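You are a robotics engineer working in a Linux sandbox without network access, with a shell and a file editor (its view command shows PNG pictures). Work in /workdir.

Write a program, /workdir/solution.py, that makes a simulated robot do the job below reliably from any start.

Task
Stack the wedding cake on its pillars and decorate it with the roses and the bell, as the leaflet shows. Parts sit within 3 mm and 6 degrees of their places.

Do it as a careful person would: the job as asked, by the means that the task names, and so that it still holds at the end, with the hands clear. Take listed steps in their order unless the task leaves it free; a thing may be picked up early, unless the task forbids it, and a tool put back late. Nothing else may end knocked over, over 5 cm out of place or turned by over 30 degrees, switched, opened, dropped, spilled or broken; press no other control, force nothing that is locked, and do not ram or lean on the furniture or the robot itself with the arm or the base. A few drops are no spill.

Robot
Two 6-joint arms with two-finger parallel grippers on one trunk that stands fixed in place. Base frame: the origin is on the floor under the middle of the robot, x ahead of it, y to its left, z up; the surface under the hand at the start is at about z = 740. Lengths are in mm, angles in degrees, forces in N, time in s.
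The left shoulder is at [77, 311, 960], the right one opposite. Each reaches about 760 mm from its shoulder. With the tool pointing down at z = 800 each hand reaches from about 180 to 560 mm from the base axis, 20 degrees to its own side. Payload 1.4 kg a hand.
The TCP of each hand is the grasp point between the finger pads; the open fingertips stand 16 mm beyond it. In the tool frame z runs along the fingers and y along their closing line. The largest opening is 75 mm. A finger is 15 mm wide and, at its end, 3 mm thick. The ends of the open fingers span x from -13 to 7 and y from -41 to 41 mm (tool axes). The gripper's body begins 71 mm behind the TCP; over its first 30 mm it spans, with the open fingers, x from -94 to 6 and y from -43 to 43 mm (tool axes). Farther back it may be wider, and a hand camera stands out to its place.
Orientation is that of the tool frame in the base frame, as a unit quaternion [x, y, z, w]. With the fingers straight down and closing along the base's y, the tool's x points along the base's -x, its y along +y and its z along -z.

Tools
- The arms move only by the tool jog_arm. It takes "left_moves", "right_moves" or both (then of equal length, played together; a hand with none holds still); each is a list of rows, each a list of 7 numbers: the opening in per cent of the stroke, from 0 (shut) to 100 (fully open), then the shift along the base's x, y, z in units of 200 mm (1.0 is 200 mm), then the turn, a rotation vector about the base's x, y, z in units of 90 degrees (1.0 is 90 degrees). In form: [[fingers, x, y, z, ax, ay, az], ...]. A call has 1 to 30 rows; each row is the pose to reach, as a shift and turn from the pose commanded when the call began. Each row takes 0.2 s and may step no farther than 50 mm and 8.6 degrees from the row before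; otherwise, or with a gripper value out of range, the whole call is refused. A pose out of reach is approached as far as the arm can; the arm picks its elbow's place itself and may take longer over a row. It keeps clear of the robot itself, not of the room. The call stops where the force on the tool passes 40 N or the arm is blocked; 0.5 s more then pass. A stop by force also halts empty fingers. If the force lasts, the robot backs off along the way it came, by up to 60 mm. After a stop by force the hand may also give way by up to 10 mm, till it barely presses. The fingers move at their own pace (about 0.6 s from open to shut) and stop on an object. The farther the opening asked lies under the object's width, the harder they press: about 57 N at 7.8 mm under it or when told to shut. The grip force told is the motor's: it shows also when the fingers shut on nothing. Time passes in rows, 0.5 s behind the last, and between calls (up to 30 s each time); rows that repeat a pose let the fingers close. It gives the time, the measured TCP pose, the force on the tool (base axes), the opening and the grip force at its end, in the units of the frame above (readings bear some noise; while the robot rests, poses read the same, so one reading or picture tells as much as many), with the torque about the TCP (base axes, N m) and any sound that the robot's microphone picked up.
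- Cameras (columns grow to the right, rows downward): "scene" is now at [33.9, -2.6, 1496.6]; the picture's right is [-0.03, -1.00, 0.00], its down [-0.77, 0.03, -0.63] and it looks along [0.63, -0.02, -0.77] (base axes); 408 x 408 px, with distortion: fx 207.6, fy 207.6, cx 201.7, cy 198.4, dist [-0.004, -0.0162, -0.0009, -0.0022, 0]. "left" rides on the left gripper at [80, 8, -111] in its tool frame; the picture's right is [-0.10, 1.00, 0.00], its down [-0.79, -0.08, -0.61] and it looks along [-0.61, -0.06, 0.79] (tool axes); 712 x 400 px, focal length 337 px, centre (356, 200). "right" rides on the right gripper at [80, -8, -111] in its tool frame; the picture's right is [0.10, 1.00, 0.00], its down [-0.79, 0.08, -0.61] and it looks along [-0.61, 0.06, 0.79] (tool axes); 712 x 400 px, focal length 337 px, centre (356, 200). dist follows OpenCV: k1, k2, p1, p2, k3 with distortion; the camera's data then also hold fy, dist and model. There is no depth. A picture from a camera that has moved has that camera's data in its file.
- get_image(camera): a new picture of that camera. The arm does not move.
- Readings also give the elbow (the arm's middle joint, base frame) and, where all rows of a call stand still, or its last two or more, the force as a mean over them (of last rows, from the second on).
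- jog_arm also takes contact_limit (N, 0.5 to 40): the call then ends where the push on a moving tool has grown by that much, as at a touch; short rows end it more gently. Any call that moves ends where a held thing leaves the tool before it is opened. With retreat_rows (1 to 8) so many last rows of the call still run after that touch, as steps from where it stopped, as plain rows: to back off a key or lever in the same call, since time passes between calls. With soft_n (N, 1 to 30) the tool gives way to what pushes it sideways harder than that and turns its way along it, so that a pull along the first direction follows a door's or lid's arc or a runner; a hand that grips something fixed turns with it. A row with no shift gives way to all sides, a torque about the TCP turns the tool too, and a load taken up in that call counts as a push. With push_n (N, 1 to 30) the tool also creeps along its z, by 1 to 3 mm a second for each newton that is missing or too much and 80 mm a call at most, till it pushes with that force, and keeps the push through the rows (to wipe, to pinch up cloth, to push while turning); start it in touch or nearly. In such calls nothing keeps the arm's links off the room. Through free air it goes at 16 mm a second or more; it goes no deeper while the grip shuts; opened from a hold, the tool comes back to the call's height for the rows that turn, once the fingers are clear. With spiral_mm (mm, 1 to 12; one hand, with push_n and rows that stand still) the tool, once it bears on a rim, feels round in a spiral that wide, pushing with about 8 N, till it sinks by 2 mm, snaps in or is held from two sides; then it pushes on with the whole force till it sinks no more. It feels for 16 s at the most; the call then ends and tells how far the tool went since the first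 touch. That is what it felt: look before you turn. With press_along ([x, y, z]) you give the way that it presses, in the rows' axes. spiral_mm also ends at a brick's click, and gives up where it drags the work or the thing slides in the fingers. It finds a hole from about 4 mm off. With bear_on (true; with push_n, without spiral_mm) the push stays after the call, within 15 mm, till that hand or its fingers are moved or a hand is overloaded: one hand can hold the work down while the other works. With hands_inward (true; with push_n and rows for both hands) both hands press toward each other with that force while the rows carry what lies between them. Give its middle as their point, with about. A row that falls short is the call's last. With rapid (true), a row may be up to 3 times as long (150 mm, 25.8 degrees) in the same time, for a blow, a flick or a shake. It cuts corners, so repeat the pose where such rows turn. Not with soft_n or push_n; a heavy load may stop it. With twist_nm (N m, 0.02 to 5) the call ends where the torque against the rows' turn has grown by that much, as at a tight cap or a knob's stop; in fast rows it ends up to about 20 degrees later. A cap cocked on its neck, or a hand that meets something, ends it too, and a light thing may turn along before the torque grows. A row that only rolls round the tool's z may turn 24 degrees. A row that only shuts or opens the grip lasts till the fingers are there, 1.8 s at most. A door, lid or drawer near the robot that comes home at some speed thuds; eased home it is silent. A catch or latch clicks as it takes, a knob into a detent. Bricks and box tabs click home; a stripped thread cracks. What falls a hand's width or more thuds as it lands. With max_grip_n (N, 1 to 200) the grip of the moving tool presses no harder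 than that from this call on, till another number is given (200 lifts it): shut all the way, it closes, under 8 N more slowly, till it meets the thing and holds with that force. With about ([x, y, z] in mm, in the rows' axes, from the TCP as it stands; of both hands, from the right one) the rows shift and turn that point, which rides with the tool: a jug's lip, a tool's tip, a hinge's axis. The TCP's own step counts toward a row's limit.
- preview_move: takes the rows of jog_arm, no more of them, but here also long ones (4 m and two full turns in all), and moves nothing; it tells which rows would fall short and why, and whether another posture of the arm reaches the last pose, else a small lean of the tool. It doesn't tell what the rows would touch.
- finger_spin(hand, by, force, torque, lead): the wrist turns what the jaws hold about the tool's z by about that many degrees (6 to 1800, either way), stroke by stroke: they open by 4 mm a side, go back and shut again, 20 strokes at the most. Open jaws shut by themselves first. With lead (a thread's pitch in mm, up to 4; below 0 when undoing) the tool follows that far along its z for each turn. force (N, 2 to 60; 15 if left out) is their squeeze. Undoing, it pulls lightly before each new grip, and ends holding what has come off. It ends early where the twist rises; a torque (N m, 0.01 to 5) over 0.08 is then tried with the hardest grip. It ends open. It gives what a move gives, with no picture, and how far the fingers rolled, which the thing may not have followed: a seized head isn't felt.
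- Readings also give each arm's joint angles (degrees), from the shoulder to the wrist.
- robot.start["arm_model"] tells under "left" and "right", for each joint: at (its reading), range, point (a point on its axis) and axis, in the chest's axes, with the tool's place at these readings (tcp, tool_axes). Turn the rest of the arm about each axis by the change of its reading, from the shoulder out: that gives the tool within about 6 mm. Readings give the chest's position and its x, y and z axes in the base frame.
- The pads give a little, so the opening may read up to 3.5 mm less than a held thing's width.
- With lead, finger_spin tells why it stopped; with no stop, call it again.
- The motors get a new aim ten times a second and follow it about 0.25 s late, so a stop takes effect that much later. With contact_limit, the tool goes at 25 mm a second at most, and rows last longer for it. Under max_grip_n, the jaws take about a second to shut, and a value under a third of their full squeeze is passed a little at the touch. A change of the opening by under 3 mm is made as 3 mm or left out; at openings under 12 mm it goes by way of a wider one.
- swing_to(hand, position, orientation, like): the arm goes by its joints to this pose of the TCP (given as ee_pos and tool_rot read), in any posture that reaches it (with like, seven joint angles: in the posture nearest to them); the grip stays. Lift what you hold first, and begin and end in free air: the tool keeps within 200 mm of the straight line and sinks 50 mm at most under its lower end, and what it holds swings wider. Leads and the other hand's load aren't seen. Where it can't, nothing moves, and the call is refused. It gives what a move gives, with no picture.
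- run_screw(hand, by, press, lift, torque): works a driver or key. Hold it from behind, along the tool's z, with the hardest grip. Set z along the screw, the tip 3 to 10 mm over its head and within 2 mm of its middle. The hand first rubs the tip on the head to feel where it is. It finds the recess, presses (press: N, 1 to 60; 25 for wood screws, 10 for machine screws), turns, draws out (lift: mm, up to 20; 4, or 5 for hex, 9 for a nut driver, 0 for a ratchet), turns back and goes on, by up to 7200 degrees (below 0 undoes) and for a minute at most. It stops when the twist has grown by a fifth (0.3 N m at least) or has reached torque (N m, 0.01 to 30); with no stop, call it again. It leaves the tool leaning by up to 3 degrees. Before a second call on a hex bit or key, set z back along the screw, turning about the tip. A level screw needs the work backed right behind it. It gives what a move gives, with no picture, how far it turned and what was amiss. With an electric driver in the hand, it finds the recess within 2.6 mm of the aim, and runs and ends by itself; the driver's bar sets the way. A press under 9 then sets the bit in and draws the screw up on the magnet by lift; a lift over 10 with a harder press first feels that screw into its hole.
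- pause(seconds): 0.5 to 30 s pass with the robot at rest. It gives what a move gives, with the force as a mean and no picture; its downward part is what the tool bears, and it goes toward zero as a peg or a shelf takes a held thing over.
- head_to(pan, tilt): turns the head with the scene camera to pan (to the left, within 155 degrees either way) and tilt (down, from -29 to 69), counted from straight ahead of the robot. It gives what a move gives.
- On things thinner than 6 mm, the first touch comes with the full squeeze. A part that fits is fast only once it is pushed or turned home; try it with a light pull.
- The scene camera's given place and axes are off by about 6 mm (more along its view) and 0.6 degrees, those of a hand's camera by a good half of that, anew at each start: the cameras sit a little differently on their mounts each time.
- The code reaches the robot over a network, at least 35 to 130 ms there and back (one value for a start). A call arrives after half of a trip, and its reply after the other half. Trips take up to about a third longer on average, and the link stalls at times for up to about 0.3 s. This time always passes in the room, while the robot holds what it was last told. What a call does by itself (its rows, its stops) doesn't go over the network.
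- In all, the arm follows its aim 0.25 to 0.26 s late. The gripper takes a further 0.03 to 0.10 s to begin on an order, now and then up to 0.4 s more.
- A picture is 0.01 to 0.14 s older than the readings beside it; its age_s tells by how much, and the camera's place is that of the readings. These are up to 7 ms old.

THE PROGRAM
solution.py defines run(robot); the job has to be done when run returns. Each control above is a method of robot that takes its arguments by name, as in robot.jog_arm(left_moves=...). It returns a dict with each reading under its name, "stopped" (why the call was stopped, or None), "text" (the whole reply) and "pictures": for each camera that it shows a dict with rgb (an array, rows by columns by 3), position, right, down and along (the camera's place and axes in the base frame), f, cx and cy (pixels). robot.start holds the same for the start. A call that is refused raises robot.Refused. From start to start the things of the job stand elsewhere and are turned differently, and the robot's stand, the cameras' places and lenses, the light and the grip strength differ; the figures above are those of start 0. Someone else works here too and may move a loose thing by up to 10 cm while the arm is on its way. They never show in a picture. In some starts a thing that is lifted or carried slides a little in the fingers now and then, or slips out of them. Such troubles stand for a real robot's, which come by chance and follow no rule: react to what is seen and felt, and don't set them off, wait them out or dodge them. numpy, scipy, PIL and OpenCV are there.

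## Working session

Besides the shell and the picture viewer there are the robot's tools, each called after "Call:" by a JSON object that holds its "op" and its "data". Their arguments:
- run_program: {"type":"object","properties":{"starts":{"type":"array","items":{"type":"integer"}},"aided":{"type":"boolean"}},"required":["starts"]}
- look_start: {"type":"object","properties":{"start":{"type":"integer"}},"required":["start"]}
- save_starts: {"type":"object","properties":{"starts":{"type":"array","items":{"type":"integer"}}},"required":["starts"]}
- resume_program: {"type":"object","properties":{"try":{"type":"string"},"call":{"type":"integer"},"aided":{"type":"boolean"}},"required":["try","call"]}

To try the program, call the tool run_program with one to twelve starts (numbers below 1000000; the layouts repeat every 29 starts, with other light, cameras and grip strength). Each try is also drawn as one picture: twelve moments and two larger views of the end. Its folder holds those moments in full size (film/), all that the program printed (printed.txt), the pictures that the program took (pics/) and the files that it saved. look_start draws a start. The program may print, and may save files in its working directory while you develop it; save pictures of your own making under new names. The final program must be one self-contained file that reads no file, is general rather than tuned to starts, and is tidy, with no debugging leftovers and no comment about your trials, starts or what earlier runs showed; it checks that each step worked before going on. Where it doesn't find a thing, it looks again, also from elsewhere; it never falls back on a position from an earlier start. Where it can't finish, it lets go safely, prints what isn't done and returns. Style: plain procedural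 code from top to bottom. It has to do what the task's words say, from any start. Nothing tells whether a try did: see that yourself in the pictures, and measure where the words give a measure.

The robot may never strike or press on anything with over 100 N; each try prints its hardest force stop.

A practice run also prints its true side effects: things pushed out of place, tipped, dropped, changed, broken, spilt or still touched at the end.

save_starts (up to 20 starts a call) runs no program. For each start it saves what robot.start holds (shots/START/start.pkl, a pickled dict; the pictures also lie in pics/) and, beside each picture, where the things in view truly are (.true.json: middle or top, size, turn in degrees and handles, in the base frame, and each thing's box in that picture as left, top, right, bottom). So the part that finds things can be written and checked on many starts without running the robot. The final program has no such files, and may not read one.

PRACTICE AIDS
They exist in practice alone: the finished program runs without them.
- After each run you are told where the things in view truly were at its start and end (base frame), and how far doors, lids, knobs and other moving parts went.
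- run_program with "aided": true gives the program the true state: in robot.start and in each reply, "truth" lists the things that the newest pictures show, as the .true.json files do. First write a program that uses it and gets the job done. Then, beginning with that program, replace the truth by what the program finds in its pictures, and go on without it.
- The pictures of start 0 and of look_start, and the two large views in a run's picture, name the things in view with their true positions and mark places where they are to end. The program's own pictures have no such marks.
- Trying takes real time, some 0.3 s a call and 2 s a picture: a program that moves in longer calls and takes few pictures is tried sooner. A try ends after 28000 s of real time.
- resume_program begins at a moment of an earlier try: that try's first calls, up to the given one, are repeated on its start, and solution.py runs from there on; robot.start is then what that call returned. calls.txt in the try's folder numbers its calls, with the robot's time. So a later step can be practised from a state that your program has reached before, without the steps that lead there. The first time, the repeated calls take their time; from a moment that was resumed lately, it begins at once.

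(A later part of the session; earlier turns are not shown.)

```bash
cd /workdir; cat dev/core.py
```

```text
import cv2
import numpy as np
from scipy.optimize import least_squares, minimize
from scipy.spatial.transform import Rotation

TABLE = 740.0
UP = np.array([0.0, 0.0, 1.0])
JOINTS = [0, 1, 3, 4, 5, 6]
FRICTION = np.radians([0.19, 0.34, 0.3, 0.28, 0.22, 0.2])
BACKLASH = 0.11
STIFFNESS = np.array([80.0, 80, 80, 10, 10, 10])
FINGER_TIP = np.array([5.8, 39.2, 14.6])
NO_LOAD = np.zeros((0, 4))
BOTTOM_TOP = 816.5
PILLAR_HOLES = [(32.5, 32.5), (32.5, -32.5), (-32.5, -32.5), (-32.5, 32.5)]
ROSE_HOLES = [(-80 * np.cos(a), 80 * np.sin(a)) for a in np.radians([80, 48, 16, -16, -48, -80])]
BOTTOM_HOLES = np.array([(x, y, 0.0) for x, y in PILLAR_HOLES + ROSE_HOLES])
MIDDLE_HOLES = np.array([(x * 21.2 / 32.5, y * 21.2 / 32.5, 0.0) for x, y in PILLAR_HOLES])


class Failed(Exception):
    """A step could not be done."""


def turn(vector):
    return cv2.Rodrigues(np.asarray(vector, float))[0]


def turn_of(matrix):
    return Rotation.from_matrix(matrix).as_rotvec()


def spin(degrees):
    return turn([0, 0, np.radians(degrees)])


def tidy(matrix):
    u, _, vt = np.linalg.svd(matrix)
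    return u @ vt


def attitude(heading, pitch, roll=0.0):
    """Tool axes: fingers down, swung forward by pitch, rolled about themselves, facing heading."""
    return spin(heading) @ turn([0, np.radians(180 - pitch), 0]) @ spin(roll)


def norm(vector):
    return float(np.linalg.norm(vector))


# ---------------------------------------------------------------- arm model

def new_arm(robot, side, world):
    model = robot.start["arm_model"][side]
    chest = np.array(robot.start["chest position"], float)
    axes = np.array(model["axis"])[JOINTS]
    s = 1 if side == "left" else -1
    arm = {
        "robot": robot, "world": world, "side": side, "sign": s,
        "zero": np.radians(np.array(model["at"])[JOINTS]),
        "range": np.radians(np.array(model["range"])[JOINTS]),
        "points": np.array(model["point"])[JOINTS] + chest,
        "axes": axes / np.linalg.norm(axes, axis=1)[:, None],
        "tcp": np.array(model["tcp"]) + chest,
        "tool": tidy(np.array(model["tool_axes"]).T),
        "mount": np.array([80.5, 7.9 * s, -111.1]),
        "mount_axes": tidy(np.array([[-0.0975 * s, -0.787, -0.609], [0.995, -0.0768 * s, -0.0597 * s], [0, -0.612, 0.791]])),
        "lens": np.array([80.5, 7.9 * s, -111.1]),
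        "errors": np.r_[np.zeros(6), 0, 0.05, 0, 0.45, 0.6, 0.4, BACKLASH, np.zeros(3)],
        "q": np.zeros(6), "slack": 0.0, "opening": 75.0, "sag": np.zeros(3), "push": np.zeros(6), "depth": 0.0,
        "load": NO_LOAD, "white": np.ones(3, np.float32),
    }
    take_reading(arm, robot.start)
    arm["aim"] = arm["read"]
    return arm


def take_reading(arm, reply):
    side = arm["side"]
    arm["read"] = (np.array(reply[side + "_ee_pos"], float), Rotation.from_quat(reply[side + "_tool_rot"]).as_matrix())
    rounded = np.radians(np.array(reply[side + "_joint angles"])[JOINTS])
    q = solve(arm, *arm["read"], rounded, -9)
    q = rounded if q is None else q
    arm["slack"] = float(np.clip(arm["slack"] + np.degrees(q[0] - arm["q"][0]) / arm["errors"][12], -1, 1))
    arm["q"] = q
    arm["width"] = reply[side + "_width"]
    arm["force"] = np.array(reply[side + "_force"], float)


def chain(arm, q):
    """Tool place and axes, and each joint's axis and point, at joint angles q."""
    rot, shift, axes, points = np.eye(3), np.zeros(3), [], []
    for axis, point, angle in zip(arm["axes"], arm["points"], q - arm["zero"]):
        axes.append(rot @ axis)
        points.append(rot @ point + shift)
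        step = turn(axis * angle)
        shift = rot @ (point - step @ point) + shift
        rot = rot @ step
    return rot @ arm["tcp"] + shift, rot @ arm["tool"], np.array(axes), np.array(points)


def solve(arm, place, rot, q, margin):
    """Joint angles near q for a tool pose, a margin (degrees) inside their ranges, or None where it is out of reach."""
    low, high = arm["range"][:, 0] + np.radians(margin), arm["range"][:, 1] - np.radians(margin)
    for _ in range(50):
        p, r, axes, points = chain(arm, q)
        miss = np.r_[place - p, 200 * turn_of(rot @ r.T)]
        if norm(miss) < 0.05:
            return q
        jac = np.vstack([np.cross(axes, p - points).T, 200 * axes.T])
        step = np.linalg.solve(jac.T @ jac + 25 * np.eye(6), jac.T @ miss)
        q = np.clip(q + step * min(1, 0.4 / np.abs(step).max()), low, high)
    return None


def effort(arm, q):
    """The joints' torques (N m) for the force and the moment (N mm) with which the tool is meant to push."""
    p, _, axes, points = chain(arm, q)
    return (np.cross(axes, p - points) @ arm["push"][:3] + axes @ arm["push"][3:]) / 1000


def error_terms(arm, q):
    """How the joints' offsets, their flex under load and the first joint's backlash shift and turn the tool."""
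    p, r, axes, points = chain(arm, q)
    masses = [(1.5, (points[1] + points[2]) / 2), (1.0, (points[2] + points[3]) / 2),
              (0.45, points[4]), (0.4, points[5]), (0.75, p + r @ [-35, 0, -95])]
    torque = np.array([sum(axes[i] @ np.cross(at - points[i], -0.00981 * kg * UP) for kg, at in masses[max(i - 1, 0):])
                       for i in range(6)])
    jac = np.radians(np.vstack([np.cross(axes, p - points).T, axes.T]))
    return np.c_[jac, jac * (torque - effort(arm, q)), -jac[:, 0] * arm["slack"]]


def true_pose(arm, read=None, terms=None, errors=None):
    place, rot = arm["read"] if read is None else read
    terms = error_terms(arm, arm["q"]) if terms is None else terms
    off = terms @ (arm["errors"] if errors is None else errors)[:13]
    return place + off[:3], turn(off[3:]) @ rot


def to_reading(arm, place, rot, margin=0.5):
    """The reading, and its joint angles, at which the tool truly has this pose."""
    starts = [arm["q"], np.radians([0, 45, 100, 20, 90, 0]), np.radians([-30 * arm["sign"], 45, 120, 20, 60, -90 * arm["sign"]])]
    q = next((q for q in (solve(arm, place, rot, start, -4) for start in starts) if q is not None), None)
    if q is None:
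        return None
    off = error_terms(arm, q) @ arm["errors"][:13]
    place, rot = place - off[:3], turn(-off[3:]) @ rot
    q = solve(arm, place, rot, q, margin)
    return None if q is None else (place, rot, q)


# ---------------------------------------------------------------- moving

def play_together(arms, paths, **options):
    """Send each tool through its poses, one a row. Returns why they stopped, or None."""
    for first in range(0, len(paths[0]), 30):
        parts = [path[first:first + 30] for path in paths]
        moves = {}
        for arm, part in zip(arms, parts):
            place, rot = arm["aim"]
            rows = [[arm["opening"] / 0.75, *((p - place) / 200), *(turn_of(r @ rot.T) / (np.pi / 2))] for p, r in part]
            moves[arm["side"] + "_moves"] = np.array(rows).tolist()
        reply = arms[0]["robot"].jog_arm(**moves, **options)
        for arm, part in zip(arms, parts):
            take_reading(arm, reply)
            arm["aim"] = part[-1]
        if reply["stopped"] or any(norm(arm["aim"][0] - arm["read"][0]) > 40 + 10 * norm(arm["push"][:3]) for arm in arms):
            for arm in arms:
                arm["aim"] = arm["read"]
            return reply["stopped"] or "fell short"
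    return None


def play(arm, poses, **options):
    return play_together([arm], [poses], **options)


def line(start, end, step):
    (p0, r0), (p1, r1) = start, end
    swing = turn_of(r1 @ r0.T)
    count = int(max(1, np.ceil(norm(p1 - p0) / step), np.ceil(np.degrees(norm(swing)) / min(7, step / 2))))
    return [(p0 + (p1 - p0) * k / count, turn(swing * k / count) @ r0) for k in range(1, count + 1)]


def route(arm, goal, extra):
    """Joint angles on the way to goal that keep extra above the higher end for most of the way."""
    ends, way = [chain(arm, q)[0][2] for q in (arm["q"], goal)], []
    wait = min(0.25, extra / 100)
    for share in np.linspace(0, 1, 61)[1:-1]:
        q = arm["q"] + (goal - arm["q"]) * np.sin(np.clip((share - wait) / (1 - 2 * wait), 0, 1) * np.pi / 2) ** 2
        place, rot = chain(arm, q)[:2]
        rise = np.interp(share, [0, 0.3, 0.7, 1], [ends[0], max(ends) + extra, max(ends) + extra, ends[1]]) - place[2]
        lifted = (solve(arm, place + lift * UP, rot, q, 2.5) for lift in np.arange(rise, 0, -8))
        way.append(next((found for found in lifted if found is not None), q))
    return way + [goal]


def travel(arm, place, rot):
    """Move by the joints to a true pose, over whatever stands in the way."""
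    goal = to_reading(arm, np.asarray(place, float), rot)
    if goal is None:
        raise Failed("the %s arm cannot reach %s" % (arm["side"], np.round(place)))
    posts, ways = posts_of(arm["world"]), []
    enough = min([16] + [clearance(arm, q, arm["opening"], posts) for q in (arm["q"], goal[2])]) - 1
    for extra in (0, 12, 30, 60):
        way = route(arm, goal[2], extra)
        ways.append((min(clearance(arm, q, arm["opening"], posts) for q in way), way))
        if ways[-1][0] > enough:
            break
    if max(w[0] for w in ways) < min(enough, 8): print("route", [round(w[0]) for w in ways], round(enough))  #D
    poses = [arm["aim"]]
    for share, q in zip(np.linspace(0, 1, 60), max(ways, key=lambda item: item[0])[1]):
        place, rot = chain(arm, q)[:2]
        step = min(36, 10 + 120 * share, 130 - 120 * share)
        if share == 1 or norm(place - poses[-1][0]) > step or np.degrees(norm(turn_of(rot @ poses[-1][1].T))) > 5:
            poses += line(poses[-1], (place, rot), 48)
    return play(arm, poses[1:] + poses[-1:] * 5)


def guided(arm, poses, pushes=None):
    """Aims that bring the tool through true poses in spite of the joints' friction, pushing at each as told."""
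    last, aims = arm["q"], []
    for (place, rot), arm["push"] in zip(poses, pushes or [np.zeros(6)] * len(poses)):
        goal = to_reading(arm, place, rot)
        if goal is None:
            raise Failed("the %s arm cannot reach %s" % (arm["side"], np.round(place)))
        q = goal[2]
        way = np.clip((q - last) / np.radians(0.02) + (q - arm["q"]) / np.radians(5), -1, 1)
        lead = FRICTION * way + effort(arm, q) / STIFFNESS
        lead[0] += np.radians(arm["errors"][12]) * (way[0] - arm["slack"])
        last = q
        aims += line(aims[-1] if aims else arm["aim"], chain(arm, q + lead)[:2], 45)
    return aims + aims[-1:]


def glide(arm, *stops, step=12.0, learn=0.6):
    """Straight, exact moves through true poses. Returns what is left of the way, and allows for that share of it from now on."""
    poses = [true_pose(arm)]
    for stop in stops:
        poses += line(poses[-1], stop, step)
    stopped = play(arm, guided(arm, [(place + arm["sag"], rot) for place, rot in poses[1:]]))
    place, rot = true_pose(arm)
    left = stops[-1][0] - place + (stops[-1][1] - rot) @ [15, 0, 50]
    if not stopped:
        arm["sag"] = np.clip(arm["sag"] + learn * left * [1, 1, 0.5], -5, 5)
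    return left


def set_fingers(arm, opening, rows=3, **options):
    arm["opening"] = opening
    return play(arm, [arm["aim"]] * rows, **options)


# ---------------------------------------------------------------- cameras

def look(arm):
    """A picture of the hand's camera with the true poses of tool and camera."""
    picture = arm["robot"].get_image(camera=arm["side"])["pictures"][arm["side"]]
    rot = tidy(np.c_[picture["right"], picture["down"], picture["along"]]) @ arm["mount_axes"].T
    view = {"rgb": picture["rgb"].astype(np.float32), "f": picture["f"], "white": arm["white"],
            "middle": np.array([picture["cx"], picture["cy"]]) - 0.5,
            "read": (picture["position"] - rot @ arm["mount"], rot), "terms": error_terms(arm, arm["q"])}
    return placed(arm, view, arm["errors"])


def placed(arm, view, errors):
    place, rot = true_pose(arm, view["read"], view["terms"], errors)
    return dict(view, tool=(place, rot), at=place + rot @ arm["lens"], axes=rot @ arm["mount_axes"] @ turn(np.radians(errors[13:])))


def project(view, points):
    local = (np.asarray(points, float) - view["at"]) @ view["axes"]
    return local[..., :2] / local[..., 2:] * view["f"] + view["middle"]


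def rays(view, pixels):
    flat = (np.asarray(pixels, float) - view["middle"]) / view["f"]
    return np.concatenate([flat, np.ones_like(flat[..., :1])], axis=-1) @ view["axes"].T


def on_level(view, pixels, height):
    ray = rays(view, pixels)
    return view["at"] + ray * (height - view["at"][2]) / ray[..., 2:]


def dark_spots(view):
    """Middles of small dark spots on an even, bright ground."""
    grey = np.pad(view["rgb"].mean(2), 5, mode="edge")
    ground = cv2.morphologyEx(cv2.GaussianBlur(grey, (0, 0), 1), cv2.MORPH_CLOSE, np.ones((33, 33)))
    count, labels, boxes, _ = cv2.connectedComponentsWithStats((grey < 0.72 * ground).astype(np.uint8))
    spots = []
    for i in range(1, count):
        x, y, w, h, area = boxes[i]
        if area < max(10, 0.55 * w * h) or max(w, h) > 32 or min(x, y, grey.shape[1] - x - w, grey.shape[0] - y - h) < 6:
            continue
        window = np.s_[y - 5:y + h + 5, x - 5:x + w + 5]
        spot = (labels[window] == i).astype(np.uint8)
        ring = grey[window][cv2.dilate(spot, np.ones((9, 9))) > cv2.dilate(spot, np.ones((5, 5)))]
        dim, level, bright = np.percentile(ring, [18, 50, 90])
        if level < 100 or bright - dim > 0.2 * level:
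            continue
        weight = np.clip((0.85 - grey[window] / level) / 0.25, 0, 1) * cv2.dilate(spot, np.ones((5, 5)))
        moments = cv2.moments(weight.astype(np.float32))
        if moments["m00"] > 6:
            spots.append((x - 10 + moments["m10"] / moments["m00"], y - 10 + moments["m01"] / moments["m00"]))
    return np.array(spots).reshape(-1, 2)


def match(found, pattern, near, yaw, reach, swing, slack=3.5):
    """Pair found points (x, y) with a rigid pattern lying near the given place and yaw. Returns the pairs' indices."""
    found, pattern = found[:, 0] + 1j * found[:, 1], pattern[:, 0] + 1j * pattern[:, 1]
    expected = np.exp(1j * np.radians(yaw))
    guesses = [(i, a, expected) for i in range(len(found)) for a in range(len(pattern))]
    guesses += [(i, a, (found[j] - found[i]) / (pattern[b] - pattern[a])) for i, a, _ in guesses
                for j in range(i) for b in range(len(pattern)) if b != a]
    best, best_score = np.zeros((2, 0), int), 0
    for i, a, factor in guesses:
        middle = found[i] - factor * pattern[a]
        away, turned = abs(middle - complex(*near[:2])), abs(np.angle(factor / expected, deg=True))
        if abs(abs(factor) - 1) > 0.1 or away > reach or turned > swing:
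            continue
        gaps = np.abs(found[:, None] - middle - factor * pattern)
        score = np.clip(1.5 - gaps.min(0) / slack, 0, 1).sum() - 0.2 * (away / reach + turned / swing)
        if score > best_score:
            paired = np.nonzero(gaps.min(0) < 1.5 * slack)[0]
            best, best_score = np.array([gaps.argmin(0)[paired], paired]), score
    return best


def finger_tips(bright):
    """Where the tips of the two open fingers show in a picture."""
    tips = []
    for left in (215, 395):
        window = bright[115:235, left:left + 105]
        _, labels = cv2.connectedComponents((window < np.percentile(window[-25:], 25) + 30).astype(np.uint8))
        rows, columns = np.nonzero(labels == np.bincount(labels[-1][labels[-1] > 0]).argmax())
        y, x = rows.min() + 115, int(round(columns[rows <= rows.min() + 1].mean())) + left
        patch = bright[y - 6:y + 12, x - 12:x + 13]
        level = (np.median(patch[:4]) + np.median(patch[10:14, 11:14])) / 2
        rows, columns = np.nonzero(cv2.resize(patch, None, fx=8, fy=8, interpolation=cv2.INTER_CUBIC) < level)
        tips.append(((columns[:1024].mean() + 0.5) / 8 + x - 12.5, (rows[:1024].mean() + 0.5) / 8 + y - 6.5))
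    return np.array(tips)


def find_lens(arm, views):
    """The camera's place on the gripper, from where it sees the open fingertips."""
    tips = finger_tips(np.median([view["rgb"].max(2) for view in views], axis=0))
    lines = rays(dict(views[0], axes=arm["mount_axes"]), tips)
    across = [np.eye(3) - np.outer(ray, ray) / (ray @ ray) for ray in lines]
    ends = [FINGER_TIP * [1, -1, 1], FINGER_TIP]
    arm["lens"] = np.linalg.solve(across[0] + across[1], across[0] @ ends[0] + across[1] @ ends[1])
```

```bash
cd /workdir; cat dev/peg.py
```

```text
# ---------------------------------------------------------------- keeping clear

def hand_points(arm, opening):
    """Balls (x, y, z, radius) in the tool's frame that stand for fingers, gripper and camera."""
    balls = [(x, side * (opening / 2 + thick), z, 0) for z in (15, 5, -5, -20, -35, -52) for side in (1, -1)
             for x in np.linspace(-4.6 - 0.7 * (15.6 - z), 5.6, 4) for thick in (0, 3 + 0.32 * (15.6 - z))]
    balls += [(x, y, z, 0) for x in (-94, -70, -44, -20, 6) for y in (-43, -20, 0, 20, 43) for z in (-71, -101)]
    balls += [(x, y, -72, 0) for x in (-55, -25, 6) for y in (-63, 63)]
    balls += [(-44, 0, z, 35) for z in (-110, -140, -170)] + [(88, 8 * arm["sign"], -120, 24), (45, 0, -130, 10)]
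    return np.array(balls, float)


def gap(balls, posts):
    """The least distance from balls (x, y, z, radius) to upright posts (x, y, radius, top)."""
    posts = np.array(posts, float)[:, None]
    beside = np.hypot(balls[:, 0] - posts[..., 0], balls[:, 1] - posts[..., 1]) - posts[..., 2]
    above = balls[:, 2] - posts[..., 3]
    return (np.hypot(np.maximum(beside, 0), np.maximum(above, 0)) + np.minimum(np.maximum(beside, above), 0) - balls[:, 3]).min()


def clearance(arm, q, opening, posts):
    """How far forearm, hand and load keep from the posts and the robot's shoulders at joint angles q."""
    place, rot, axes, points = chain(arm, q)
    place, rot = true_pose(arm, (place, rot), error_terms(arm, q))
    hand = np.vstack([hand_points(arm, opening), arm["load"]])
    balls = np.vstack([np.c_[place + hand[:, :3] @ rot.T, hand[:, 3]], np.r_[points[4] + 15 * axes[4], 42],
                       np.c_[np.linspace(points[3], points[2], 6), [40] * 6]])
    shoulders = np.hypot(np.maximum(balls[:, 0] - 165, 0), np.maximum(np.abs(balls[:, 2] - 827) - 29, 0)) - balls[:, 3]
    return min(gap(balls, posts), shoulders.min())


def room(arm, place, rot, opening, posts):
    """The clearance at a true pose, or minus infinity if it is out of reach."""
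    goal = to_reading(arm, place, rot, 4.5)
    return -np.inf if goal is None else clearance(arm, goal[2], opening, posts)


def bearing(arm, place):
    return np.degrees(np.arctan2(*(place[:2] - arm["points"][0][:2])[::-1]))


def best_attitude(arm, target, height, pad, pitch, opening, posts, reaches):
    """Of the ways to hold the pads at a height over a target, the one with most room. Returns that room and the tool's axes.

    The target has to stay in the camera's sight, and the hand has to reach each (ahead, left, up) of reaches from there.
    """
    best = (-np.inf, None)
    for offset in sorted(range(-120, 121, 12), key=abs):
        heading = bearing(arm, target) + offset
        rot = attitude(heading, pitch)
        place = target + height * UP - pad * rot[:, 2]
        free = room(arm, place, rot, opening, posts)
        farther = place + spin(heading - offset) @ [14, 0, 0]
        if free < -5 or any(room(arm, farther + spin(heading) @ reach, rot, opening, posts) == -np.inf for reach in reaches):
            continue
        sight = np.c_[np.linspace(target, place + rot @ arm["lens"], 20)[3:], np.zeros(17)]
        free = min(free, gap(sight, posts), 8) - abs(offset) / 60
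        if free > best[0]:
            best = (free, rot)
        if best[0] >= 8 - abs(offset) / 60:
            break
    return best


def hole_of(tier, k):
    return tier["top"] + spin(tier["yaw"]) @ tier["holes"][k]


def posts_of(world, without=None):
    """Everything that stands on the table, but for one tier, as upright posts (x, y, radius, top)."""
    posts = [(0, 0, 0, 0)] + world["racks"]["left"] + world["racks"]["right"]
    for name in set(world["tiers"]) - {without}:
        tier = world["tiers"][name]
        plate, cake, height = TIER_SHAPES[name]
        x, y, top = tier["top"]
        posts += [(x, y, cake, top), (x, y, plate, top - height + (7 if name == "bottom" else 16))]
        posts += [(*hole_of(tier, k)[:2], PARTS[part]["width"] / 2 + 1, top + PARTS[part]["profile"][-1][0]) for k, part in tier["filled"].items()]
    for part, seat in world["stock"]["left"] + world["stock"]["right"]:
        posts.append((*seat[:2], PARTS[part]["width"] / 2 + 1, seat[2] + PARTS[part]["profile"][-1][0]))
    return posts


def park(arm):
    travel(arm, [290, arm["sign"] * 380, 1010], attitude(0, 10))


# ---------------------------------------------------------------- finding tiers and parts with the hands' cameras

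def find_holes(view, tier, reach, swing=8):
    """Fit a tier's place and yaw to the empty holes that a picture shows. Returns those holes' numbers."""
    empty = np.array([k for k in range(len(tier["holes"])) if k not in tier["filled"]], int)
    spots = dark_spots(view)
    seen, which = match(on_level(view, spots, tier["top"][2]), tier["holes"][empty], tier["top"], tier["yaw"], reach, swing)

    def misfit(x):
        holes = tier["holes"][empty[which]] @ spin(tier["yaw"] + x[3]).T + tier["top"] + x[:3]
        return np.r_[(project(view, holes) - spots[seen]).ravel() / 0.4, x / [reach, reach, 1.5, swing / 8]]

    if len(seen) < (1 if reach < 25 else min(3, len(tier["holes"]))):
        return []
    x = least_squares(misfit, np.zeros(4)).x
    tier["top"], tier["yaw"] = tier["top"] + x[:3], tier["yaw"] + x[3]
    return empty[which].tolist()


def find_pillars(view, tier, spans, least=0.04):
    """Fit a tier's place and yaw, within spans, to the gold rings of the pillars on it. Returns whether they show."""
    rings = np.vstack([arc(view, hole_of(tier, k) + height * UP, 9.9, 80, 9) for k, name in tier["filled"].items() for height in PARTS[name]["rings"]])
    score, change = search(view, [(np.minimum(marks_of(view, "gold", 2), 0.2), rings)], tier["top"], spans)
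    print("  rings %.3f" % score, change)  #D
    if score > least:
        tier["top"], tier["yaw"] = tier["top"] + change[:3], tier["yaw"] + change[3]
    return score > least


def look_at(arm, point, distance, offset=0):
    """A picture of a point from about this distance, taken from a free place turned by offset about it."""
    choices, arm["opening"] = [], 75
    for pitch in range(10, 56, 5):
        rot = attitude(bearing(arm, point) + offset, pitch)
        place = point - rot @ (arm["lens"] + arm["mount_axes"] @ [0, -0.27 * distance, distance])
        place[2] = max(place[2], point[2] + 60 + max(0, distance - 200) / 2)
        choices.append((min(room(arm, place, rot, 75, posts_of(arm["world"])), 15) - abs(pitch - distance / 15) / 100, place, rot))
    travel(arm, *max(choices, key=lambda choice: choice[0])[1:])
    return look(arm)


def survey(view, world):
    """Find again, in a picture from the head, tiers that were moved; those on the bottom tier go with it."""
    standing = [name for name, tier in world["tiers"].items() if tier["top"][2] < BOTTOM_TOP + 30]
    places = find_tiers(view, standing)
    print("survey", places)  #D
    for name, tier in world["tiers"].items():
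        place = places.get(name if name in standing else "bottom")
        if place is not None and norm(place + world["head error"] - tier["top"][:2]) > 12:
            print("> moved", name, tier["top"], place + world["head error"])  #D
            tier["top"] = np.r_[place + world["head error"], tier["top"][2]]


def find_tier(arm, tier):
    """Look at a tier's top from near by and fit its place and yaw."""
    for offset in (0, 0, 25 * arm["sign"], -25 * arm["sign"]):
        for distance, reach, swing in ((200, 45, 46), (170, 10, 8)):
            view = look_at(arm, tier["top"], distance + tallest(tier), offset)
            seen = find_holes(view, tier, reach, swing) or len(tier["filled"]) > 1 and find_pillars(view, tier, [reach / 2, reach / 2, 4, swing / 2])
            print("find", tier["name"], seen, tier["top"], round(tier["yaw"], 1))  #D
            if not seen:
                break
        else:
            return
        park(arm)
        survey(head_view(arm["robot"]), arm["world"])
    raise Failed("the %s tier is not to be seen" % tier["name"])


def find_stock(views, level, middle, along):
    """The parts, each with its seat, that stand in the rack with this level, middle and axes."""
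    names = [name for name in PARTS if PARTS[name]["rack"] == level]
    found = [(*find_standing(view, PARTS[name], middle + along @ shift, 16), name)
             for view in views for name in names for shift in np.mgrid[-105:106:30, -45:46:30, :1].reshape(3, -1).T]
    view, stock = views[0], []
    for score, seat, name in sorted(found, key=lambda item: -item[0]):
        centre = project(view, seat + UP * PARTS[name]["profile"][-1][0] / 2)
        if score > 0.35 and all(norm(seat - other) > 30 and norm(centre - at) > 22 for _, other, at in stock):
            stock.append((name, seat, centre))
            print("  stock", name, "%.2f" % score, seat.round())  #D
    steps = np.abs([(a[1] - b[1]) @ along for a in stock for b in stock if a is not b]).reshape(-1, 3)
    lengths, spacing = np.hypot(steps[:, 0], steps[:, 1])[steps[:, 1] < 25], PARTS[names[0]]["spacing"]
    scale = (lengths @ (spacing * np.round(lengths / spacing)) + 5000) / (lengths @ lengths + 5000)
    return [(name, view["at"] + (seat - view["at"]) * scale) for name, seat, _ in stock]


def take_stock(arm, level, offset):
    """Look over the rack on the arm's side, from a place turned by offset about it, and list the parts that stand in it."""
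    world, side = arm["world"], arm["side"]
    park(arm)
    view = head_view(arm["robot"])
    survey(view, world)
    rack = find_rack(view, arm["sign"])
    if rack is None:
        arm["robot"].head_to(pan=20 * arm["sign"] + offset / 2, tilt=50)
        return
    (x, y), sides, angle = cv2.minAreaRect(rack.astype(np.float32))
    middle, along = np.array([x, y, level]), spin(angle if sides[0] > sides[1] else angle + 90)
    posts = [(*(middle + along @ [u, v, 0])[:2], 33) for u in (-78, -39, 0, 39, 78) for v in (-24, 24)]
    world["racks"][side] = [(*post, level) for post in posts]
    view = look_at(arm, middle, 270, offset)
    set_fingers(arm, 0, rows=4, max_grip_n=200)
    world["stock"][side] = find_stock([view, look(arm)], level, middle, along)
    world["racks"][side] = [(*post, min([seat[2] for _, seat in world["stock"][side]], default=level)) for post in posts]
    print("  seats", [seat.round() for _, seat in world["stock"][side]][:2])  #D


# ---------------------------------------------------------------- planting pillars, roses and the bell

def tallest(tier):
    return max([PARTS[name]["profile"][-1][0] for name in tier["filled"].values()] + [0])


def hover(arm, tier, pitch):
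    """Where a held part's tip waits (ahead, left and up from its hole) so that the camera sees both."""
    high = 14 + max(tallest(tier), 20)
    return np.array([-min(75, high * np.tan(np.radians(pitch + 20))), 20 * arm["sign"], high])


def planting_attitude(arm, part, hold, pitch, tier, k):
    waiting = hover(arm, tier, pitch) - part["profile"][0][0] * UP
    reaches = [waiting, (waiting[2] + 6) * UP]
    return best_attitude(dict(arm, load=NO_LOAD), hole_of(tier, k), hold, part["pad"], pitch, part["width"] + 10, posts_of(arm["world"]), reaches)


def plan_planting(arm, name, seat, tier, k):
    """The height and the pitch at which to grip a part so that it can be planted, and the tool's axes for taking it."""
    part, best = PARTS[name], (-np.inf,)
    stem, top = -part["profile"][0][0], part["profile"][-1][0]
    others = [post for post in posts_of(arm["world"]) if norm(post[:2] - seat[:2]) > 1]
    for pitch in range(part["pitch"], 64, 3):
        if best[0] >= 2.5 - pitch / 30:
            break
        rot = attitude(0, pitch)
        camera = {"at": rot @ (arm["lens"] - part["pad"] * UP), "axes": rot @ arm["mount_axes"], "f": 337, "middle": np.array([356, 200])}
        hold = next((hold for hold in range(part["hold"], 18, -2) if project(camera, -(hold + stem) * UP)[1] > 31), min(part["hold"], 19))
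        free, rot = best_attitude(arm, seat, hold, part["pad"], pitch, part["width"] + 22, others, [(0, 0, stem + 16), (0, 0, top + 14), (-40, 0, stem + top + 14)])
        if free > -2.5:
            free = min(free, planting_attitude(arm, part, hold, pitch, tier, k)[0], 2.5)
        if free > -2.5 and free - pitch / 30 > best[0]:
            best = (free - pitch / 30, hold, pitch, rot)
    if len(best) == 1:
        raise Failed("there is no way to bring the %s to its place" % name)
    print("plan", name, k, "room %.1f hold %d pitch %d" % (best[0] + best[2] / 30, *best[1:3]), [round(np.degrees(np.arctan2(-r[0, 1], r[1, 1]))) for r in best[3:]])  #D
    return best[1:]


def holding(arm, part):
    return abs(arm["width"] - part["width"]) < 6


def release(arm, opening):
    glide(arm, true_pose(arm), learn=0)
    set_fingers(arm, opening, rows=4)
    arm["load"] = NO_LOAD


def take(arm, name, seat, hold, rot):
    """Draw a part out of its rack. Returns its seat and axis in the tool's frame, or None."""
    part = PARTS[name]
    stem, top = -part["profile"][0][0], part["profile"][-1][0]
    back = -np.cross(rot[:, 1], UP)

    def pose(offset):
        return seat + hold * UP - part["pad"] * rot[:, 2] + offset, rot

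    above = (top - hold + 30) * UP
    arm["opening"] = part["width"] + 22
    travel(arm, *pose(above + 25 * UP + 45 * back))
    for offset, reach, least in ((above + 35 * back, 18, 0.15), (above - 12 * UP + 8 * back, 8, 0.27)):
        glide(arm, pose(offset), step=20)
        score, seat = find_standing(look(arm), part, seat, reach)
        print("  stand %.2f" % score, seat)  #D
        if score < least:
            glide(arm, pose(above + 25 * UP + 45 * back), step=20)
            return None
    glide(arm, pose(above - 16 * UP), pose(0), step=5, learn=0)
    set_fingers(arm, 0, rows=7, max_grip_n=part["force"])
    place, axes = arm["taken at"] = true_pose(arm)
    grip = (axes.T @ (seat - place) * [1, 0, 1], axes.T @ UP)
    if holding(arm, part):
        arm["load"] = np.array([(*(grip[0] + height * grip[1]), radius) for height, radius in part["profile"]])
        glide(arm, (place + (stem + 12) * UP, axes), (place + (stem + top + 12) * UP + 42 * back, axes), learn=0)
    print("  took", arm["width"], grip[0])  #D
    if holding(arm, part):
        return grip
    release(arm, part["width"] + 22)
    glide(arm, pose(above + 25 * UP), step=20)
    return None


def put_back(arm, part):
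    """Lower the held part into the rack where it stood, and let go."""
    place, rot = arm["taken at"]
    stem, top = -part["profile"][0][0], part["profile"][-1][0]
    travel(arm, place + (stem + top + 8) * UP - 42 * np.cross(rot[:, 1], UP), rot)
    for height, step in ((stem + 12, 6), (stem + 8, 1), (stem + 4, 1), (0, 1.5)):
        glide(arm, (place + height * UP, rot), step=step)
    release(arm, part["width"] + 22)
    glide(arm, (place + (top + 12) * UP, rot))


def plant(arm, part, grip, tier, k, rot):
    """Bring the held part's tip into a hole, lower it and let go. Returns whether it went in."""
    stem, top = -part["profile"][0][0], part["profile"][-1][0]

    def pose(offset):
        axes = turn(np.cross(rot @ grip[1], UP)) @ rot
        return hole_of(tier, k) + offset - axes @ (grip[0] - stem * grip[1]), axes

    def tip():
        place, axes = true_pose(arm)
        return place + axes @ (grip[0] - stem * grip[1]) - hole_of(tier, k)

    sight = grip[0] - stem * grip[1] - arm["lens"]
    ray = rot @ sight / norm(sight)
    ahead, aside = np.cross(rot[:, 1], UP), rot[:, 1]
    waiting = np.c_[ahead, aside, UP] @ hover(arm, tier, np.degrees(np.arccos(-rot[2, 2])))
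    high, low = waiting[2], 0.054 * norm(sight) / norm(ray[:2])
    grip = (grip[0] - sight / norm(sight) * arm["depth"] / ray[2], grip[1])
    travel(arm, *pose(waiting))
    seen = False
    for attempt, (short, beside) in enumerate([(1, 0), (1, 0), (1, 0), (2.2, 0), (1, 0.8), (1, -0.8), (0, 0), (2.2, 0.8), (2.2, -0.8)]):
        view = look(arm)
        score, grip = find_held(view, part, grip, 3 if part["rings"] and attempt < 2 else 0.3)
        seen_before, seen = seen, find_holes(view, tier, 8) or attempt == 0 and find_holes(view, tier, 20)
        print("  held %.2f" % score, grip[0], grip[1] * 57.3, view["tipfit"], "holes", seen, hole_of(tier, k), arm["width"])  #D
        if not holding(arm, part) or score < 0.08 or not (seen or seen_before):
            break
        aim = beside * aside - short * ahead
        if attempt == 0:
            glide(arm, pose(aim + high * UP), step=15)
        else:
            for height in np.linspace(low, 4, 4)[1:]:
                glide(arm, pose(aim + height * UP), step=0.7)
            start = tip()  #D
            glide(arm, pose(aim - 5.5 * UP), step=0.7, learn=0)
            if tip()[2] < -2.5:
                glide(arm, pose(tip() * [1, 1, 0] - 14 * UP), step=2, learn=0)
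            touch = tip()
            print("  start", start @ np.c_[ahead, aside, UP], "touch", touch @ np.c_[ahead, aside, UP])  #D
            if touch[2] < -8:
                glide(arm, pose(touch * [1, 1, 0] - (stem - 1) * UP), step=4, learn=0)
                print("  rest", tip() + stem * UP)  #D
                release(arm, part["width"] + 10)
                place, axes = true_pose(arm)
                lift = max(high, top + 14) + 16 - (place[2] - tier["top"][2])
                glide(arm, (place + lift * UP, axes), (place + (lift + 10) * UP + (waiting @ ahead) * 0.4 * ahead, axes), step=15)
                return True
            deeper = np.clip(touch[2] + 1.5, -3, 3)
            grip = (grip[0] - sight / norm(sight) * deeper / ray[2], grip[1])
            arm["depth"] = np.clip(arm["depth"] + 0.7 * deeper, -4, 4)
            glide(arm, pose(aim + (low + 8) * UP), learn=0)
        glide(arm, pose(aim + low * UP), step=4)
    place, axes = true_pose(arm)
    glide(arm, (place + max(high - tip()[2], 1) * UP, axes), learn=0)
    return False


def fetch(arm, name, tier, k):
    """Take a part from its rack so that it can go into a tier's hole. Returns the grip, and its height and pitch."""
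    stock = arm["world"]["stock"]
    for offset in (0, 0, 0, 20, -20):
        if name not in [other for other, _ in stock[arm["side"]]]:
            take_stock(arm, PARTS[name]["rack"], offset)
        seats = [seat for other, seat in stock[arm["side"]] if other == name]
        if seats:
            seat = max(seats, key=lambda seat: norm(seat - arm["points"][0]))
            hold, pitch, rot = plan_planting(arm, name, seat, tier, k)
            grip = take(arm, name, seat, hold, rot)
            stock[arm["side"]] = [item for item in stock[arm["side"]] if grip and item[1] is not seat]
            if grip:
                return grip, hold, pitch
    raise Failed("no %s could be taken" % name)


def decorate(arm, helper, name, tier, k):
    """Take a part from its rack and plant it in a tier's hole. The helper looks for the tier if it has gone astray."""
    part = PARTS[name]
    grip, hold, pitch = fetch(arm, name, tier, k)
    try:
        for attempt in range(3):
            rot = planting_attitude(arm, part, hold, pitch, tier, k)[1]
            if rot is not None and plant(arm, part, grip, tier, k, rot):
                break
            if not holding(arm, part) or attempt == 2:
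                raise Failed("the %s did not go in" % name)
            park(arm)
            find_tier(helper, tier)
            park(helper)
    finally:
        if len(arm["load"]) and holding(arm, part):
            put_back(arm, part)
    view = look(arm)
    seen = find_holes(view, tier, 8)
    score, seat = find_standing(view, part, hole_of(tier, k), 8)
    print("  check %.2f" % score, seat - hole_of(tier, k), k in seen)  #D
    if k in seen and score < 0.1:
        raise Failed("the %s does not stand in its hole" % name)
    tier["filled"][k] = name
```

```bash
cd /workdir; cat dev/tier.py dev/top.py dev/main.py
```

```text
# ---------------------------------------------------------------- the middle tier, between two open hands

RIM_TOUCH = np.array([[-7.0, -37.5, 11], [-7.0, 37.5, 11]])
MIDDLE_WEIGHT = 4.5
SQUEEZE = 2.2
CRADLE_SEAT = 49.5 * UP


def cradle(centre, heading, gap=0.0):
    """The tool's pose at which both open fingers stand a gap away from the rim of the plate with this centre."""
    rot = attitude(heading, 42)
    return centre - (61.5 + gap) * spin(heading)[:, 0] - rot @ RIM_TOUCH.mean(0), rot


def touches(pose):
    return pose[0] + RIM_TOUCH @ pose[1].T


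def rigid_terms(points):
    """How a small shift and turn about the origin move points."""
    return np.vstack([np.c_[np.eye(3), np.cross(np.eye(3), point).T] for point in points])


def cradle_pushes(headings, squeeze, weight):
    """Each hand's force and moment that squeeze the plate, bear a weight and balance each other."""
    poses = [cradle(np.zeros(3), heading) for heading in headings]
    points = np.vstack([touches(pose) for pose in poses])
    balance, forces = rigid_terms(points).T, -squeeze * points.ravel() / 72
    forces += np.linalg.pinv(balance) @ (np.r_[weight * UP, 0, 0, 0] - balance @ forces)
    return [rigid_terms(touches(pose) - pose[0]).T @ part for pose, part in zip(poses, forces.reshape(2, 6))]


def bear(arms, hold, step=6.0, learn=0.0, **changes):
    """Take both hands evenly to a changed hold. Returns the shift and turn by which the plate is off."""
    goal, keys = dict(hold, **changes), ("centres", "headings", "gap", "squeeze", "weight")
    count = int(1 + max(np.abs(goal[key] - hold[key]).max() / most for key, most in zip(keys, (step, step / 4, step, 0.8, 0.8))))
    poses, pushes = [], []
    for share in np.arange(1, count + 1) / count:
        centres, headings, gap, squeeze, weight = [hold[key] + share * (goal[key] - hold[key]) for key in keys]
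        near = [cradle(np.zeros(3), heading, gap) for heading in headings]
        swing = turn(hold["bias"][3:])
        poses.append([(centre + hold["bias"][:3] + swing @ place, swing @ rot) for centre, (place, rot) in zip(centres, near)])
        pushes.append(cradle_pushes(headings, squeeze, weight))
    paths = [guided(arm, [pose[k] for pose in poses], [push[k] for push in pushes]) for k, arm in enumerate(arms)]
    stopped = play_together(arms, [path + path[-1:] * (1 + max(map(len, paths)) - len(path)) for path in paths])
    hold.update(changes)
    if stopped:
        raise Failed("the hands were stopped: " + stopped)
    points = np.vstack([touches(pose) for pose in near])
    found = np.vstack([touches(true_pose(arm)) - centre for arm, centre in zip(arms, centres)])
    off = np.linalg.lstsq(rigid_terms(points), (found - points).ravel(), rcond=None)[0]
    hold["bias"] = hold["bias"] - learn * off
    hold["has plate"] = np.linalg.norm(found - off[:3], axis=1).mean() > 64
    print("  bear", off[:3].round(1), np.degrees(off[3:]).round(1), "gap %.1f" % np.mean(np.linalg.norm((found - off[:3])[:, :2], axis=1) - 72), "lag", [round(norm(a["aim"][0] - a["read"][0])) for a in arms])  #D
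    return off


def plan_cradle(arms, start, goal, swing):
    """The hands' headings, and the turn of the tier, that take it from start to goal with most room."""
    posts, angles, best = posts_of(arms[0]["world"], "middle"), np.arange(10, 131, 4), (-np.inf,)

    def rooms(arm, centre, turned, stops):
        free = [min(room(arm, *cradle(centre + up * UP, turned - arm["sign"] * angle, away), 75, posts) for up, away in stops) for angle in angles]
        return np.minimum(np.minimum(free, 10), np.where(np.isinf(np.roll(free, 1) + np.roll(free, -1)), 3, 10))

    taking = [rooms(arm, start, 0, [(0, 10), (goal[2] - start[2] + 35, 0)]) for arm in arms]
    for turned in (swing + 45) % 90 - 45 + np.array([0, -90, 90]):
        left, right = [np.minimum(free, rooms(arm, goal, turned, [(0, 12), (35, 0), (70, 14)])) for arm, free in zip(arms, taking)]
        askew = np.abs(180 - angles[:, None] - angles)
        scores = np.where(askew < 50, np.minimum(left[:, None], right) - askew / 8, -np.inf)
        if scores.max() > best[0]:
            i, j = np.unravel_index(scores.argmax(), scores.shape)
            best = (scores.max(), np.array([-angles[i], angles[j]], float), turned, min(left[i], right[j]))
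    print("cradle", best)  #D
    if best[0] == -np.inf or best[3] < -3:
        raise Failed("the hands have no room to take the middle tier")
    return best[1:3]


def seat_middle(arms, hold, bottom):
    """Lower the feet of the middle tier, held over the tall pillars, into their cups. Returns whether they went in."""
    headings = hold["headings"]
    for shift in ([0, 0, 0], [0, 0, 0], [3, 0, 0], [-3, 0, 0], [0, 3, 0], [0, -3, 0]):
        seen = [dict(bottom), dict(bottom)]
        found = [tier for arm, tier in zip(arms, seen) if find_pillars(look(arm), tier, [12, 12, 4, 8])]
        if not found or not hold["has plate"]:
            return False
        goal = np.array([tier["top"] for tier in (found[0], found[-1])]) + CRADLE_SEAT + shift
        swing = np.mean([tier["yaw"] for tier in found]) - bottom["yaw"]
        for height, step in ((26, 2), (21, 1), (17, 1)):
            bear(arms, hold, step, 0.7, centres=goal + height * UP, headings=headings + swing)
        if bear(arms, hold, 1.2, centres=goal + 3 * UP)[2] < 4.5:
            bear(arms, hold, 1.5, centres=goal - UP)
            return True
        bear(arms, hold, 3, centres=goal + 32 * UP)
    return False


def carry_middle(arms, centres, headings, turned, bottom):
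    """Lift the middle tier, which each hand has seen at one of centres, and leave it on the tall pillars or else where it stood.

    Returns whether it is on the pillars.
    """
    over = np.array([bottom["top"] + CRADLE_SEAT + 32 * UP] * 2)
    raised = np.c_[centres[:, :2], over[:, 2]]
    hold = {"centres": centres + 130 * UP, "headings": headings, "gap": 12, "squeeze": 0, "weight": 0, "bias": np.zeros(6)}
    bear(arms, hold, 15, 0.8, centres=centres + 14 * UP, gap=10)
    stacked = False
    try:
        bear(arms, hold, 3, centres=centres)
        bear(arms, hold, 3, gap=0)
        bear(arms, hold, squeeze=SQUEEZE)
        if hold["has plate"]:
            bear(arms, hold, weight=MIDDLE_WEIGHT)
            bear(arms, hold, 3, 0.8, centres=centres + 15 * UP)
        if hold["has plate"]:
            bear(arms, hold, 6, 0.8, centres=raised)
            bear(arms, hold, 6, 0.8, centres=over, headings=headings + turned)
            stacked = seat_middle(arms, hold, bottom)
    finally:
        if not stacked and norm(hold["centres"] - centres) > 30:
            bear(arms, hold, 3, centres=np.c_[hold["centres"][:, :2], over[:, 2]])
            bear(arms, hold, 6, 0.8, centres=raised, headings=headings)
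            bear(arms, hold, 6, 0.8, centres=centres + 12 * UP)
        if not stacked:
            bear(arms, hold, 1.5, centres=centres)
        bear(arms, hold, weight=0)
        bear(arms, hold, squeeze=0)
        bear(arms, hold, 3, gap=12)
        bear(arms, hold, 10, centres=hold["centres"] + 71 * UP, gap=14)
    return stacked


def stack_middle(left, right):
    """Set the middle tier on the tall pillars, with both hands at the rim of its plate."""
    arms, world = [left, right], left["world"]
    bottom, middle = world["tiers"]["bottom"], world["tiers"]["middle"]
    for _ in range(3):
        find_tier(left, middle)
        seen = [dict(middle)]
        park(left)
        find_tier(right, middle)
        seen.append(dict(middle))
        headings, turned = plan_cradle(arms, middle["top"] - 55 * UP, bottom["top"] + CRADLE_SEAT, bottom["yaw"] - middle["yaw"])
        for k in (1, 0):
            travel(arms[k], *cradle(seen[k]["top"] + 75 * UP, headings[k], 12))
        there = all(len(find_holes(look(arm), tier, 12)) >= 3 for arm, tier in zip(arms, seen))
        print("hover", there, [tier["top"] for tier in seen])  #D
        stacked = there and carry_middle(arms, np.array([tier["top"] for tier in seen]) - 55 * UP, headings, turned, bottom)
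        if stacked:
            middle["top"], middle["yaw"] = bottom["top"] + 104 * UP, bottom["yaw"]
        park(right)
        if stacked:
            find_tier(left, middle)
            print("middle on", middle["top"] - bottom["top"], middle["yaw"] - bottom["yaw"])  #D
            return
        park(left)
        survey(head_view(left["robot"]), world)
        find_tier(right, bottom)
        park(right)
    raise Failed("the middle tier did not go into its pillars")


# ---------------------------------------------------------------- the top tier, in one hand

def slope(image):
    return np.tanh(np.hypot(cv2.Sobel(image, -1, 1, 0), cv2.Sobel(image, -1, 0, 1)) / 1.2)


def sample(view, marks, points):
    return float(cv2.remap(marks, project(view, points)[None].astype(np.float32), None, cv2.INTER_LINEAR).mean())


def top_layers(view, base, yaw):
    """The top tier's rim, ribbon and piping, each as its marks in a picture and its points."""
    logs = np.log(cv2.GaussianBlur(view["rgb"], (0, 0), 0.7) + 8)
    rim, piping = arc(view, base + 14 * UP, 41.7, 105, 31), arc(view, base + 48.3 * UP, 30, 62, 63)
    rim[:, 2] -= np.clip(8 * np.cos(np.radians(np.linspace(-105, 105, 31))) - 2.4, -2, 2)
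    piping[:, 2] -= 11.2 * np.abs(np.sin(4 * (np.arctan2(piping[:, 1] - base[1], piping[:, 0] - base[0]) - np.radians(yaw))))
    return [(slope(logs[..., 2]), rim), (slope(logs[..., 0] - logs[..., 1]), arc(view, base + 31 * UP, 30.2, 62, 15)),
            (np.tanh(edges(logs[..., 2] - logs[..., 1], 3) / 0.06), piping)]


def find_top(view, base, yaw=None):
    """Fit the middle of the top tier's feet and, from its piping, its yaw. Returns how well it shows, and these two."""
    base = base + search(view, top_layers(view, base, 0)[:2], base, [7, 7, 6, 0])[1][:3]
    yaw = max(np.arange(-21, 22, 3) + (yaw or 0), key=lambda yaw: sample(view, *top_layers(view, base, yaw)[2]))
    score, change = search(view, top_layers(view, base, yaw), base, [3, 3, 3, 4])
    return score, base + change[:3], yaw + change[3]


def foot_score(view, base, yaw):
    """How well the nearest foot shows under the top tier's rim if the tier has this yaw."""
    foot = min(base + MIDDLE_HOLES @ spin(yaw).T, key=lambda foot: norm(foot - view["at"]))
    marks = slope(np.log(cv2.GaussianBlur(view["rgb"].mean(2), (0, 0), 0.7) + 8))
    return sample(view, cv2.dilate(marks, np.ones((5, 5))), arc(view, foot, 4.3, 50, 7))


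def yaw_of(axes):
    return np.degrees(np.arctan2(axes[1, 0], axes[0, 0]))


def take_top(arm, posts):
    """Grip the top tier lightly by its sides and lift it a little. Returns its feet's middle and its axes in the tool's frame, or None."""
    tiers = arm["world"]["tiers"]
    base = tiers["top"]["top"] * [1, 1, 0] + TABLE * UP
    heights = (39, 105, tiers["middle"]["top"][2] - TABLE + 100)
    heading = max(range(-90, 101, 10), key=lambda heading: min(
        [room(arm, base + up * UP, attitude(heading, 42), 75, posts) for up in heights] + [14]) - abs(heading - 45) / 40)
    rot = attitude(heading, 42)
    travel(arm, base + 105 * UP, rot)
    if not find_holes(look(arm), tiers["top"], 10):
        return None
    base[:2] = tiers["top"]["top"][:2]
    glide(arm, (base + 75 * UP, rot), step=8)
    glide(arm, (base + 39 * UP, rot), step=5)
    set_fingers(arm, 0, rows=9, max_grip_n=4.5)
    place, rot = arm["taken at"] = true_pose(arm)
    if abs(arm["width"] - 57) > 5:
        return None
    glide(arm, (place + 20 * UP, rot), step=3)
    view = look(arm)
    score, seen, yaw = find_top(view, base + view["tool"][0] - place)
    feet = [foot_score(view, seen, yaw + extra) for extra in (0, 45)]
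    print("top up", heading, arm["width"], "%.2f" % score, seen - base - view["tool"][0] + place, round(yaw, 1), np.round(feet, 2))  #D
    if score < 0.25:
        glide(arm, (place, rot), step=2)
        return None
    place, rot = view["tool"]
    return rot.T @ (seen - place), rot.T @ spin(yaw + 45 * np.argmax(feet))


def seat_top(arm, grip, middle, posts):
    """Lower the held top tier's feet into the short pillars. Returns whether they went in."""
    def pose(offset, quarter):
        axes = spin(middle["yaw"] + quarter) @ grip[1].T
        return middle["top"] + 18 * UP + spin(yaw_of(-axes)) @ offset - axes @ grip[0], axes

    def measure(spans, least):
        view = look(arm)
        place, rot = view["tool"]
        score, base, yaw = find_top(view, place + rot @ grip[0], yaw_of(rot @ grip[1]))
        seen = find_pillars(view, middle, spans, least) and score > 0.2
        print("  top %.2f" % score, base - place - rot @ grip[0], round(yaw - yaw_of(rot @ grip[1]), 1), "rel", base - middle["top"] - 18 * UP, arm["width"])  #D
        return seen, base[2] - middle["top"][2] - 18, (rot.T @ (base - place), rot.T @ spin(yaw))

    side = [-45, 78 * arm["sign"], 35]
    quarter = max((0, 90, 180, 270), key=lambda quarter: min([room(arm, *pose(offset, quarter), 75, posts) for offset in (side, [0, 0, 0], [0, 0, 55])] + [20])
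                  - abs(yaw_of(-pose(side, quarter)[1]) - 35) / 20)
    place, rot = true_pose(arm)
    glide(arm, (np.r_[place[:2], pose(side, quarter)[0][2]], rot), pose(side, quarter), step=14)
    seen, _, grip = measure([12, 12, 4, 6], 0.04)
    if not seen:
        return False
    glide(arm, pose([0, 0, 30], quarter), step=8)
    for x, y in ((0, 0), (0, 0), (3, 0), (-3, 0), (0, 3), (0, -3)):
        glide(arm, pose([x, y, 21], quarter), step=3)
        _, _, grip = measure([4, 4, 0, 2], 0.02)
        for height in (18, 16):
            glide(arm, pose([x, y, height], quarter), step=1)
        glide(arm, pose([x, y, 0], quarter), step=1.2, learn=0)
        _, above, grip = measure([2, 2, 2, 1], 0.02)
        if above < 7:
            return True
    glide(arm, pose([0, 0, 35], quarter), step=5)
    return False


def stack_top(arm):
    """Set the top tier on the short pillars; it goes back on the table if they don't take it."""
    middle, top = arm["world"]["tiers"]["middle"], arm["world"]["tiers"]["top"]
    for _ in range(3):
        find_tier(arm, top)
        posts = posts_of(arm["world"], "top")
        grip, stacked = take_top(arm, posts), False
        try:
            stacked = grip and seat_top(arm, grip, middle, posts)
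        finally:
            if grip and not stacked:
                place, rot = arm["taken at"]
                glide(arm, (np.r_[place[:2], true_pose(arm)[0][2]], rot), (place + 12 * UP, rot), step=14)
                glide(arm, (place, rot), step=2, learn=0)
            release(arm, 75)
            place, rot = true_pose(arm)
            glide(arm, (place + 55 * UP, rot), step=8)
        if stacked:
            top["top"], top["yaw"] = middle["top"] + 74 * UP, middle["yaw"]
            if not find_holes(look(arm), top, 8):
                find_tier(arm, top)
            print("hole", top["top"] - middle["top"])  #D
            return
        if grip:
            find_tier(arm, middle)
    raise Failed("the top tier did not go into its pillars")


# ---------------------------------------------------------------- the job

ROSE_ORDER = ["yellow rose", "pink rose", "red rose", "red rose", "pink rose", "yellow rose"]


def new_tier(name, place, yaw, holes):
    return {"name": name, "top": np.array([place[0], place[1], TABLE + TIER_SHAPES[name][2]]), "yaw": yaw, "holes": holes, "filled": {}}


def prepare(robot, world, left, right):
    """Find the three tiers, and calibrate both arms on the bottom one while it stands still."""
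    for pan, tilt in ((0, 55), (0, 55), (0, 55), (10, 50), (-10, 50)):
        robot.head_to(pan=pan, tilt=tilt)
        park(right)
        park(left)
        places = find_tiers(head_view(robot), TIER_SHAPES)
        print("head", places)  #D
        fitted = calibrate([right, left], places["bottom"], 0) if len(places) == 3 else None
        if fitted and norm(find_tiers(head_view(robot), ["bottom"]).get("bottom", 0) - places["bottom"]) < 4:
            break
    else:
        raise Failed("the cake was not found")
    world["head error"] = fitted[0][:2] - places["bottom"]
    for name, yaw, holes in (("bottom", fitted[1], BOTTOM_HOLES), ("middle", 0, MIDDLE_HOLES), ("top", 0, np.zeros((1, 3)))):
        world["tiers"][name] = new_tier(name, places[name] + world["head error"], yaw, holes)


def set_pillars(arm, helper, name, tier):
    for k in sorted(range(4), key=lambda k: -norm(hole_of(tier, k) - arm["points"][0])):
        decorate(arm, helper, name, tier, k)
    park(arm)


def run(robot):
    world = {"tiers": {}, "stock": {"left": [], "right": []}, "racks": {"left": [], "right": []}}
    left, right, tiers = new_arm(robot, "left", world), new_arm(robot, "right", world), world["tiers"]
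    to_do = ["tall pillars", "roses", "middle tier", "short pillars", "top tier", "bell"]
    try:
        prepare(robot, world, left, right)
        mark("prepared", left, right, W=world)  #D
        set_pillars(left, right, "tall pillar", tiers["bottom"])
        to_do.remove("tall pillars")
        mark("tall", left, right, W=world)  #D
        for k, name in enumerate(ROSE_ORDER, 4):
            decorate(right, left, name, tiers["bottom"], k)
        park(right)
        to_do.remove("roses")
        mark("roses", left, right, W=world)  #D
        stack_middle(left, right)
        to_do.remove("middle tier")
        mark("middle", left, right, W=world)  #D
        set_pillars(left, right, "short pillar", tiers["middle"])
        to_do.remove("short pillars")
        mark("shorts", left, right, W=world)  #D
        stack_top(right)
        to_do.remove("top tier")
        mark("top", left, right, W=world)  #D
        decorate(right, left, "bell", tiers["top"], 0)
        to_do.remove("bell")
    except (Failed, robot.Refused) as reason:
        print("Stopped, as %s. Not done: %s." % (reason, ", ".join(to_do)))
        mark("stopped", left, right, W=world)  #D
    park(right)
    park(left)
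```

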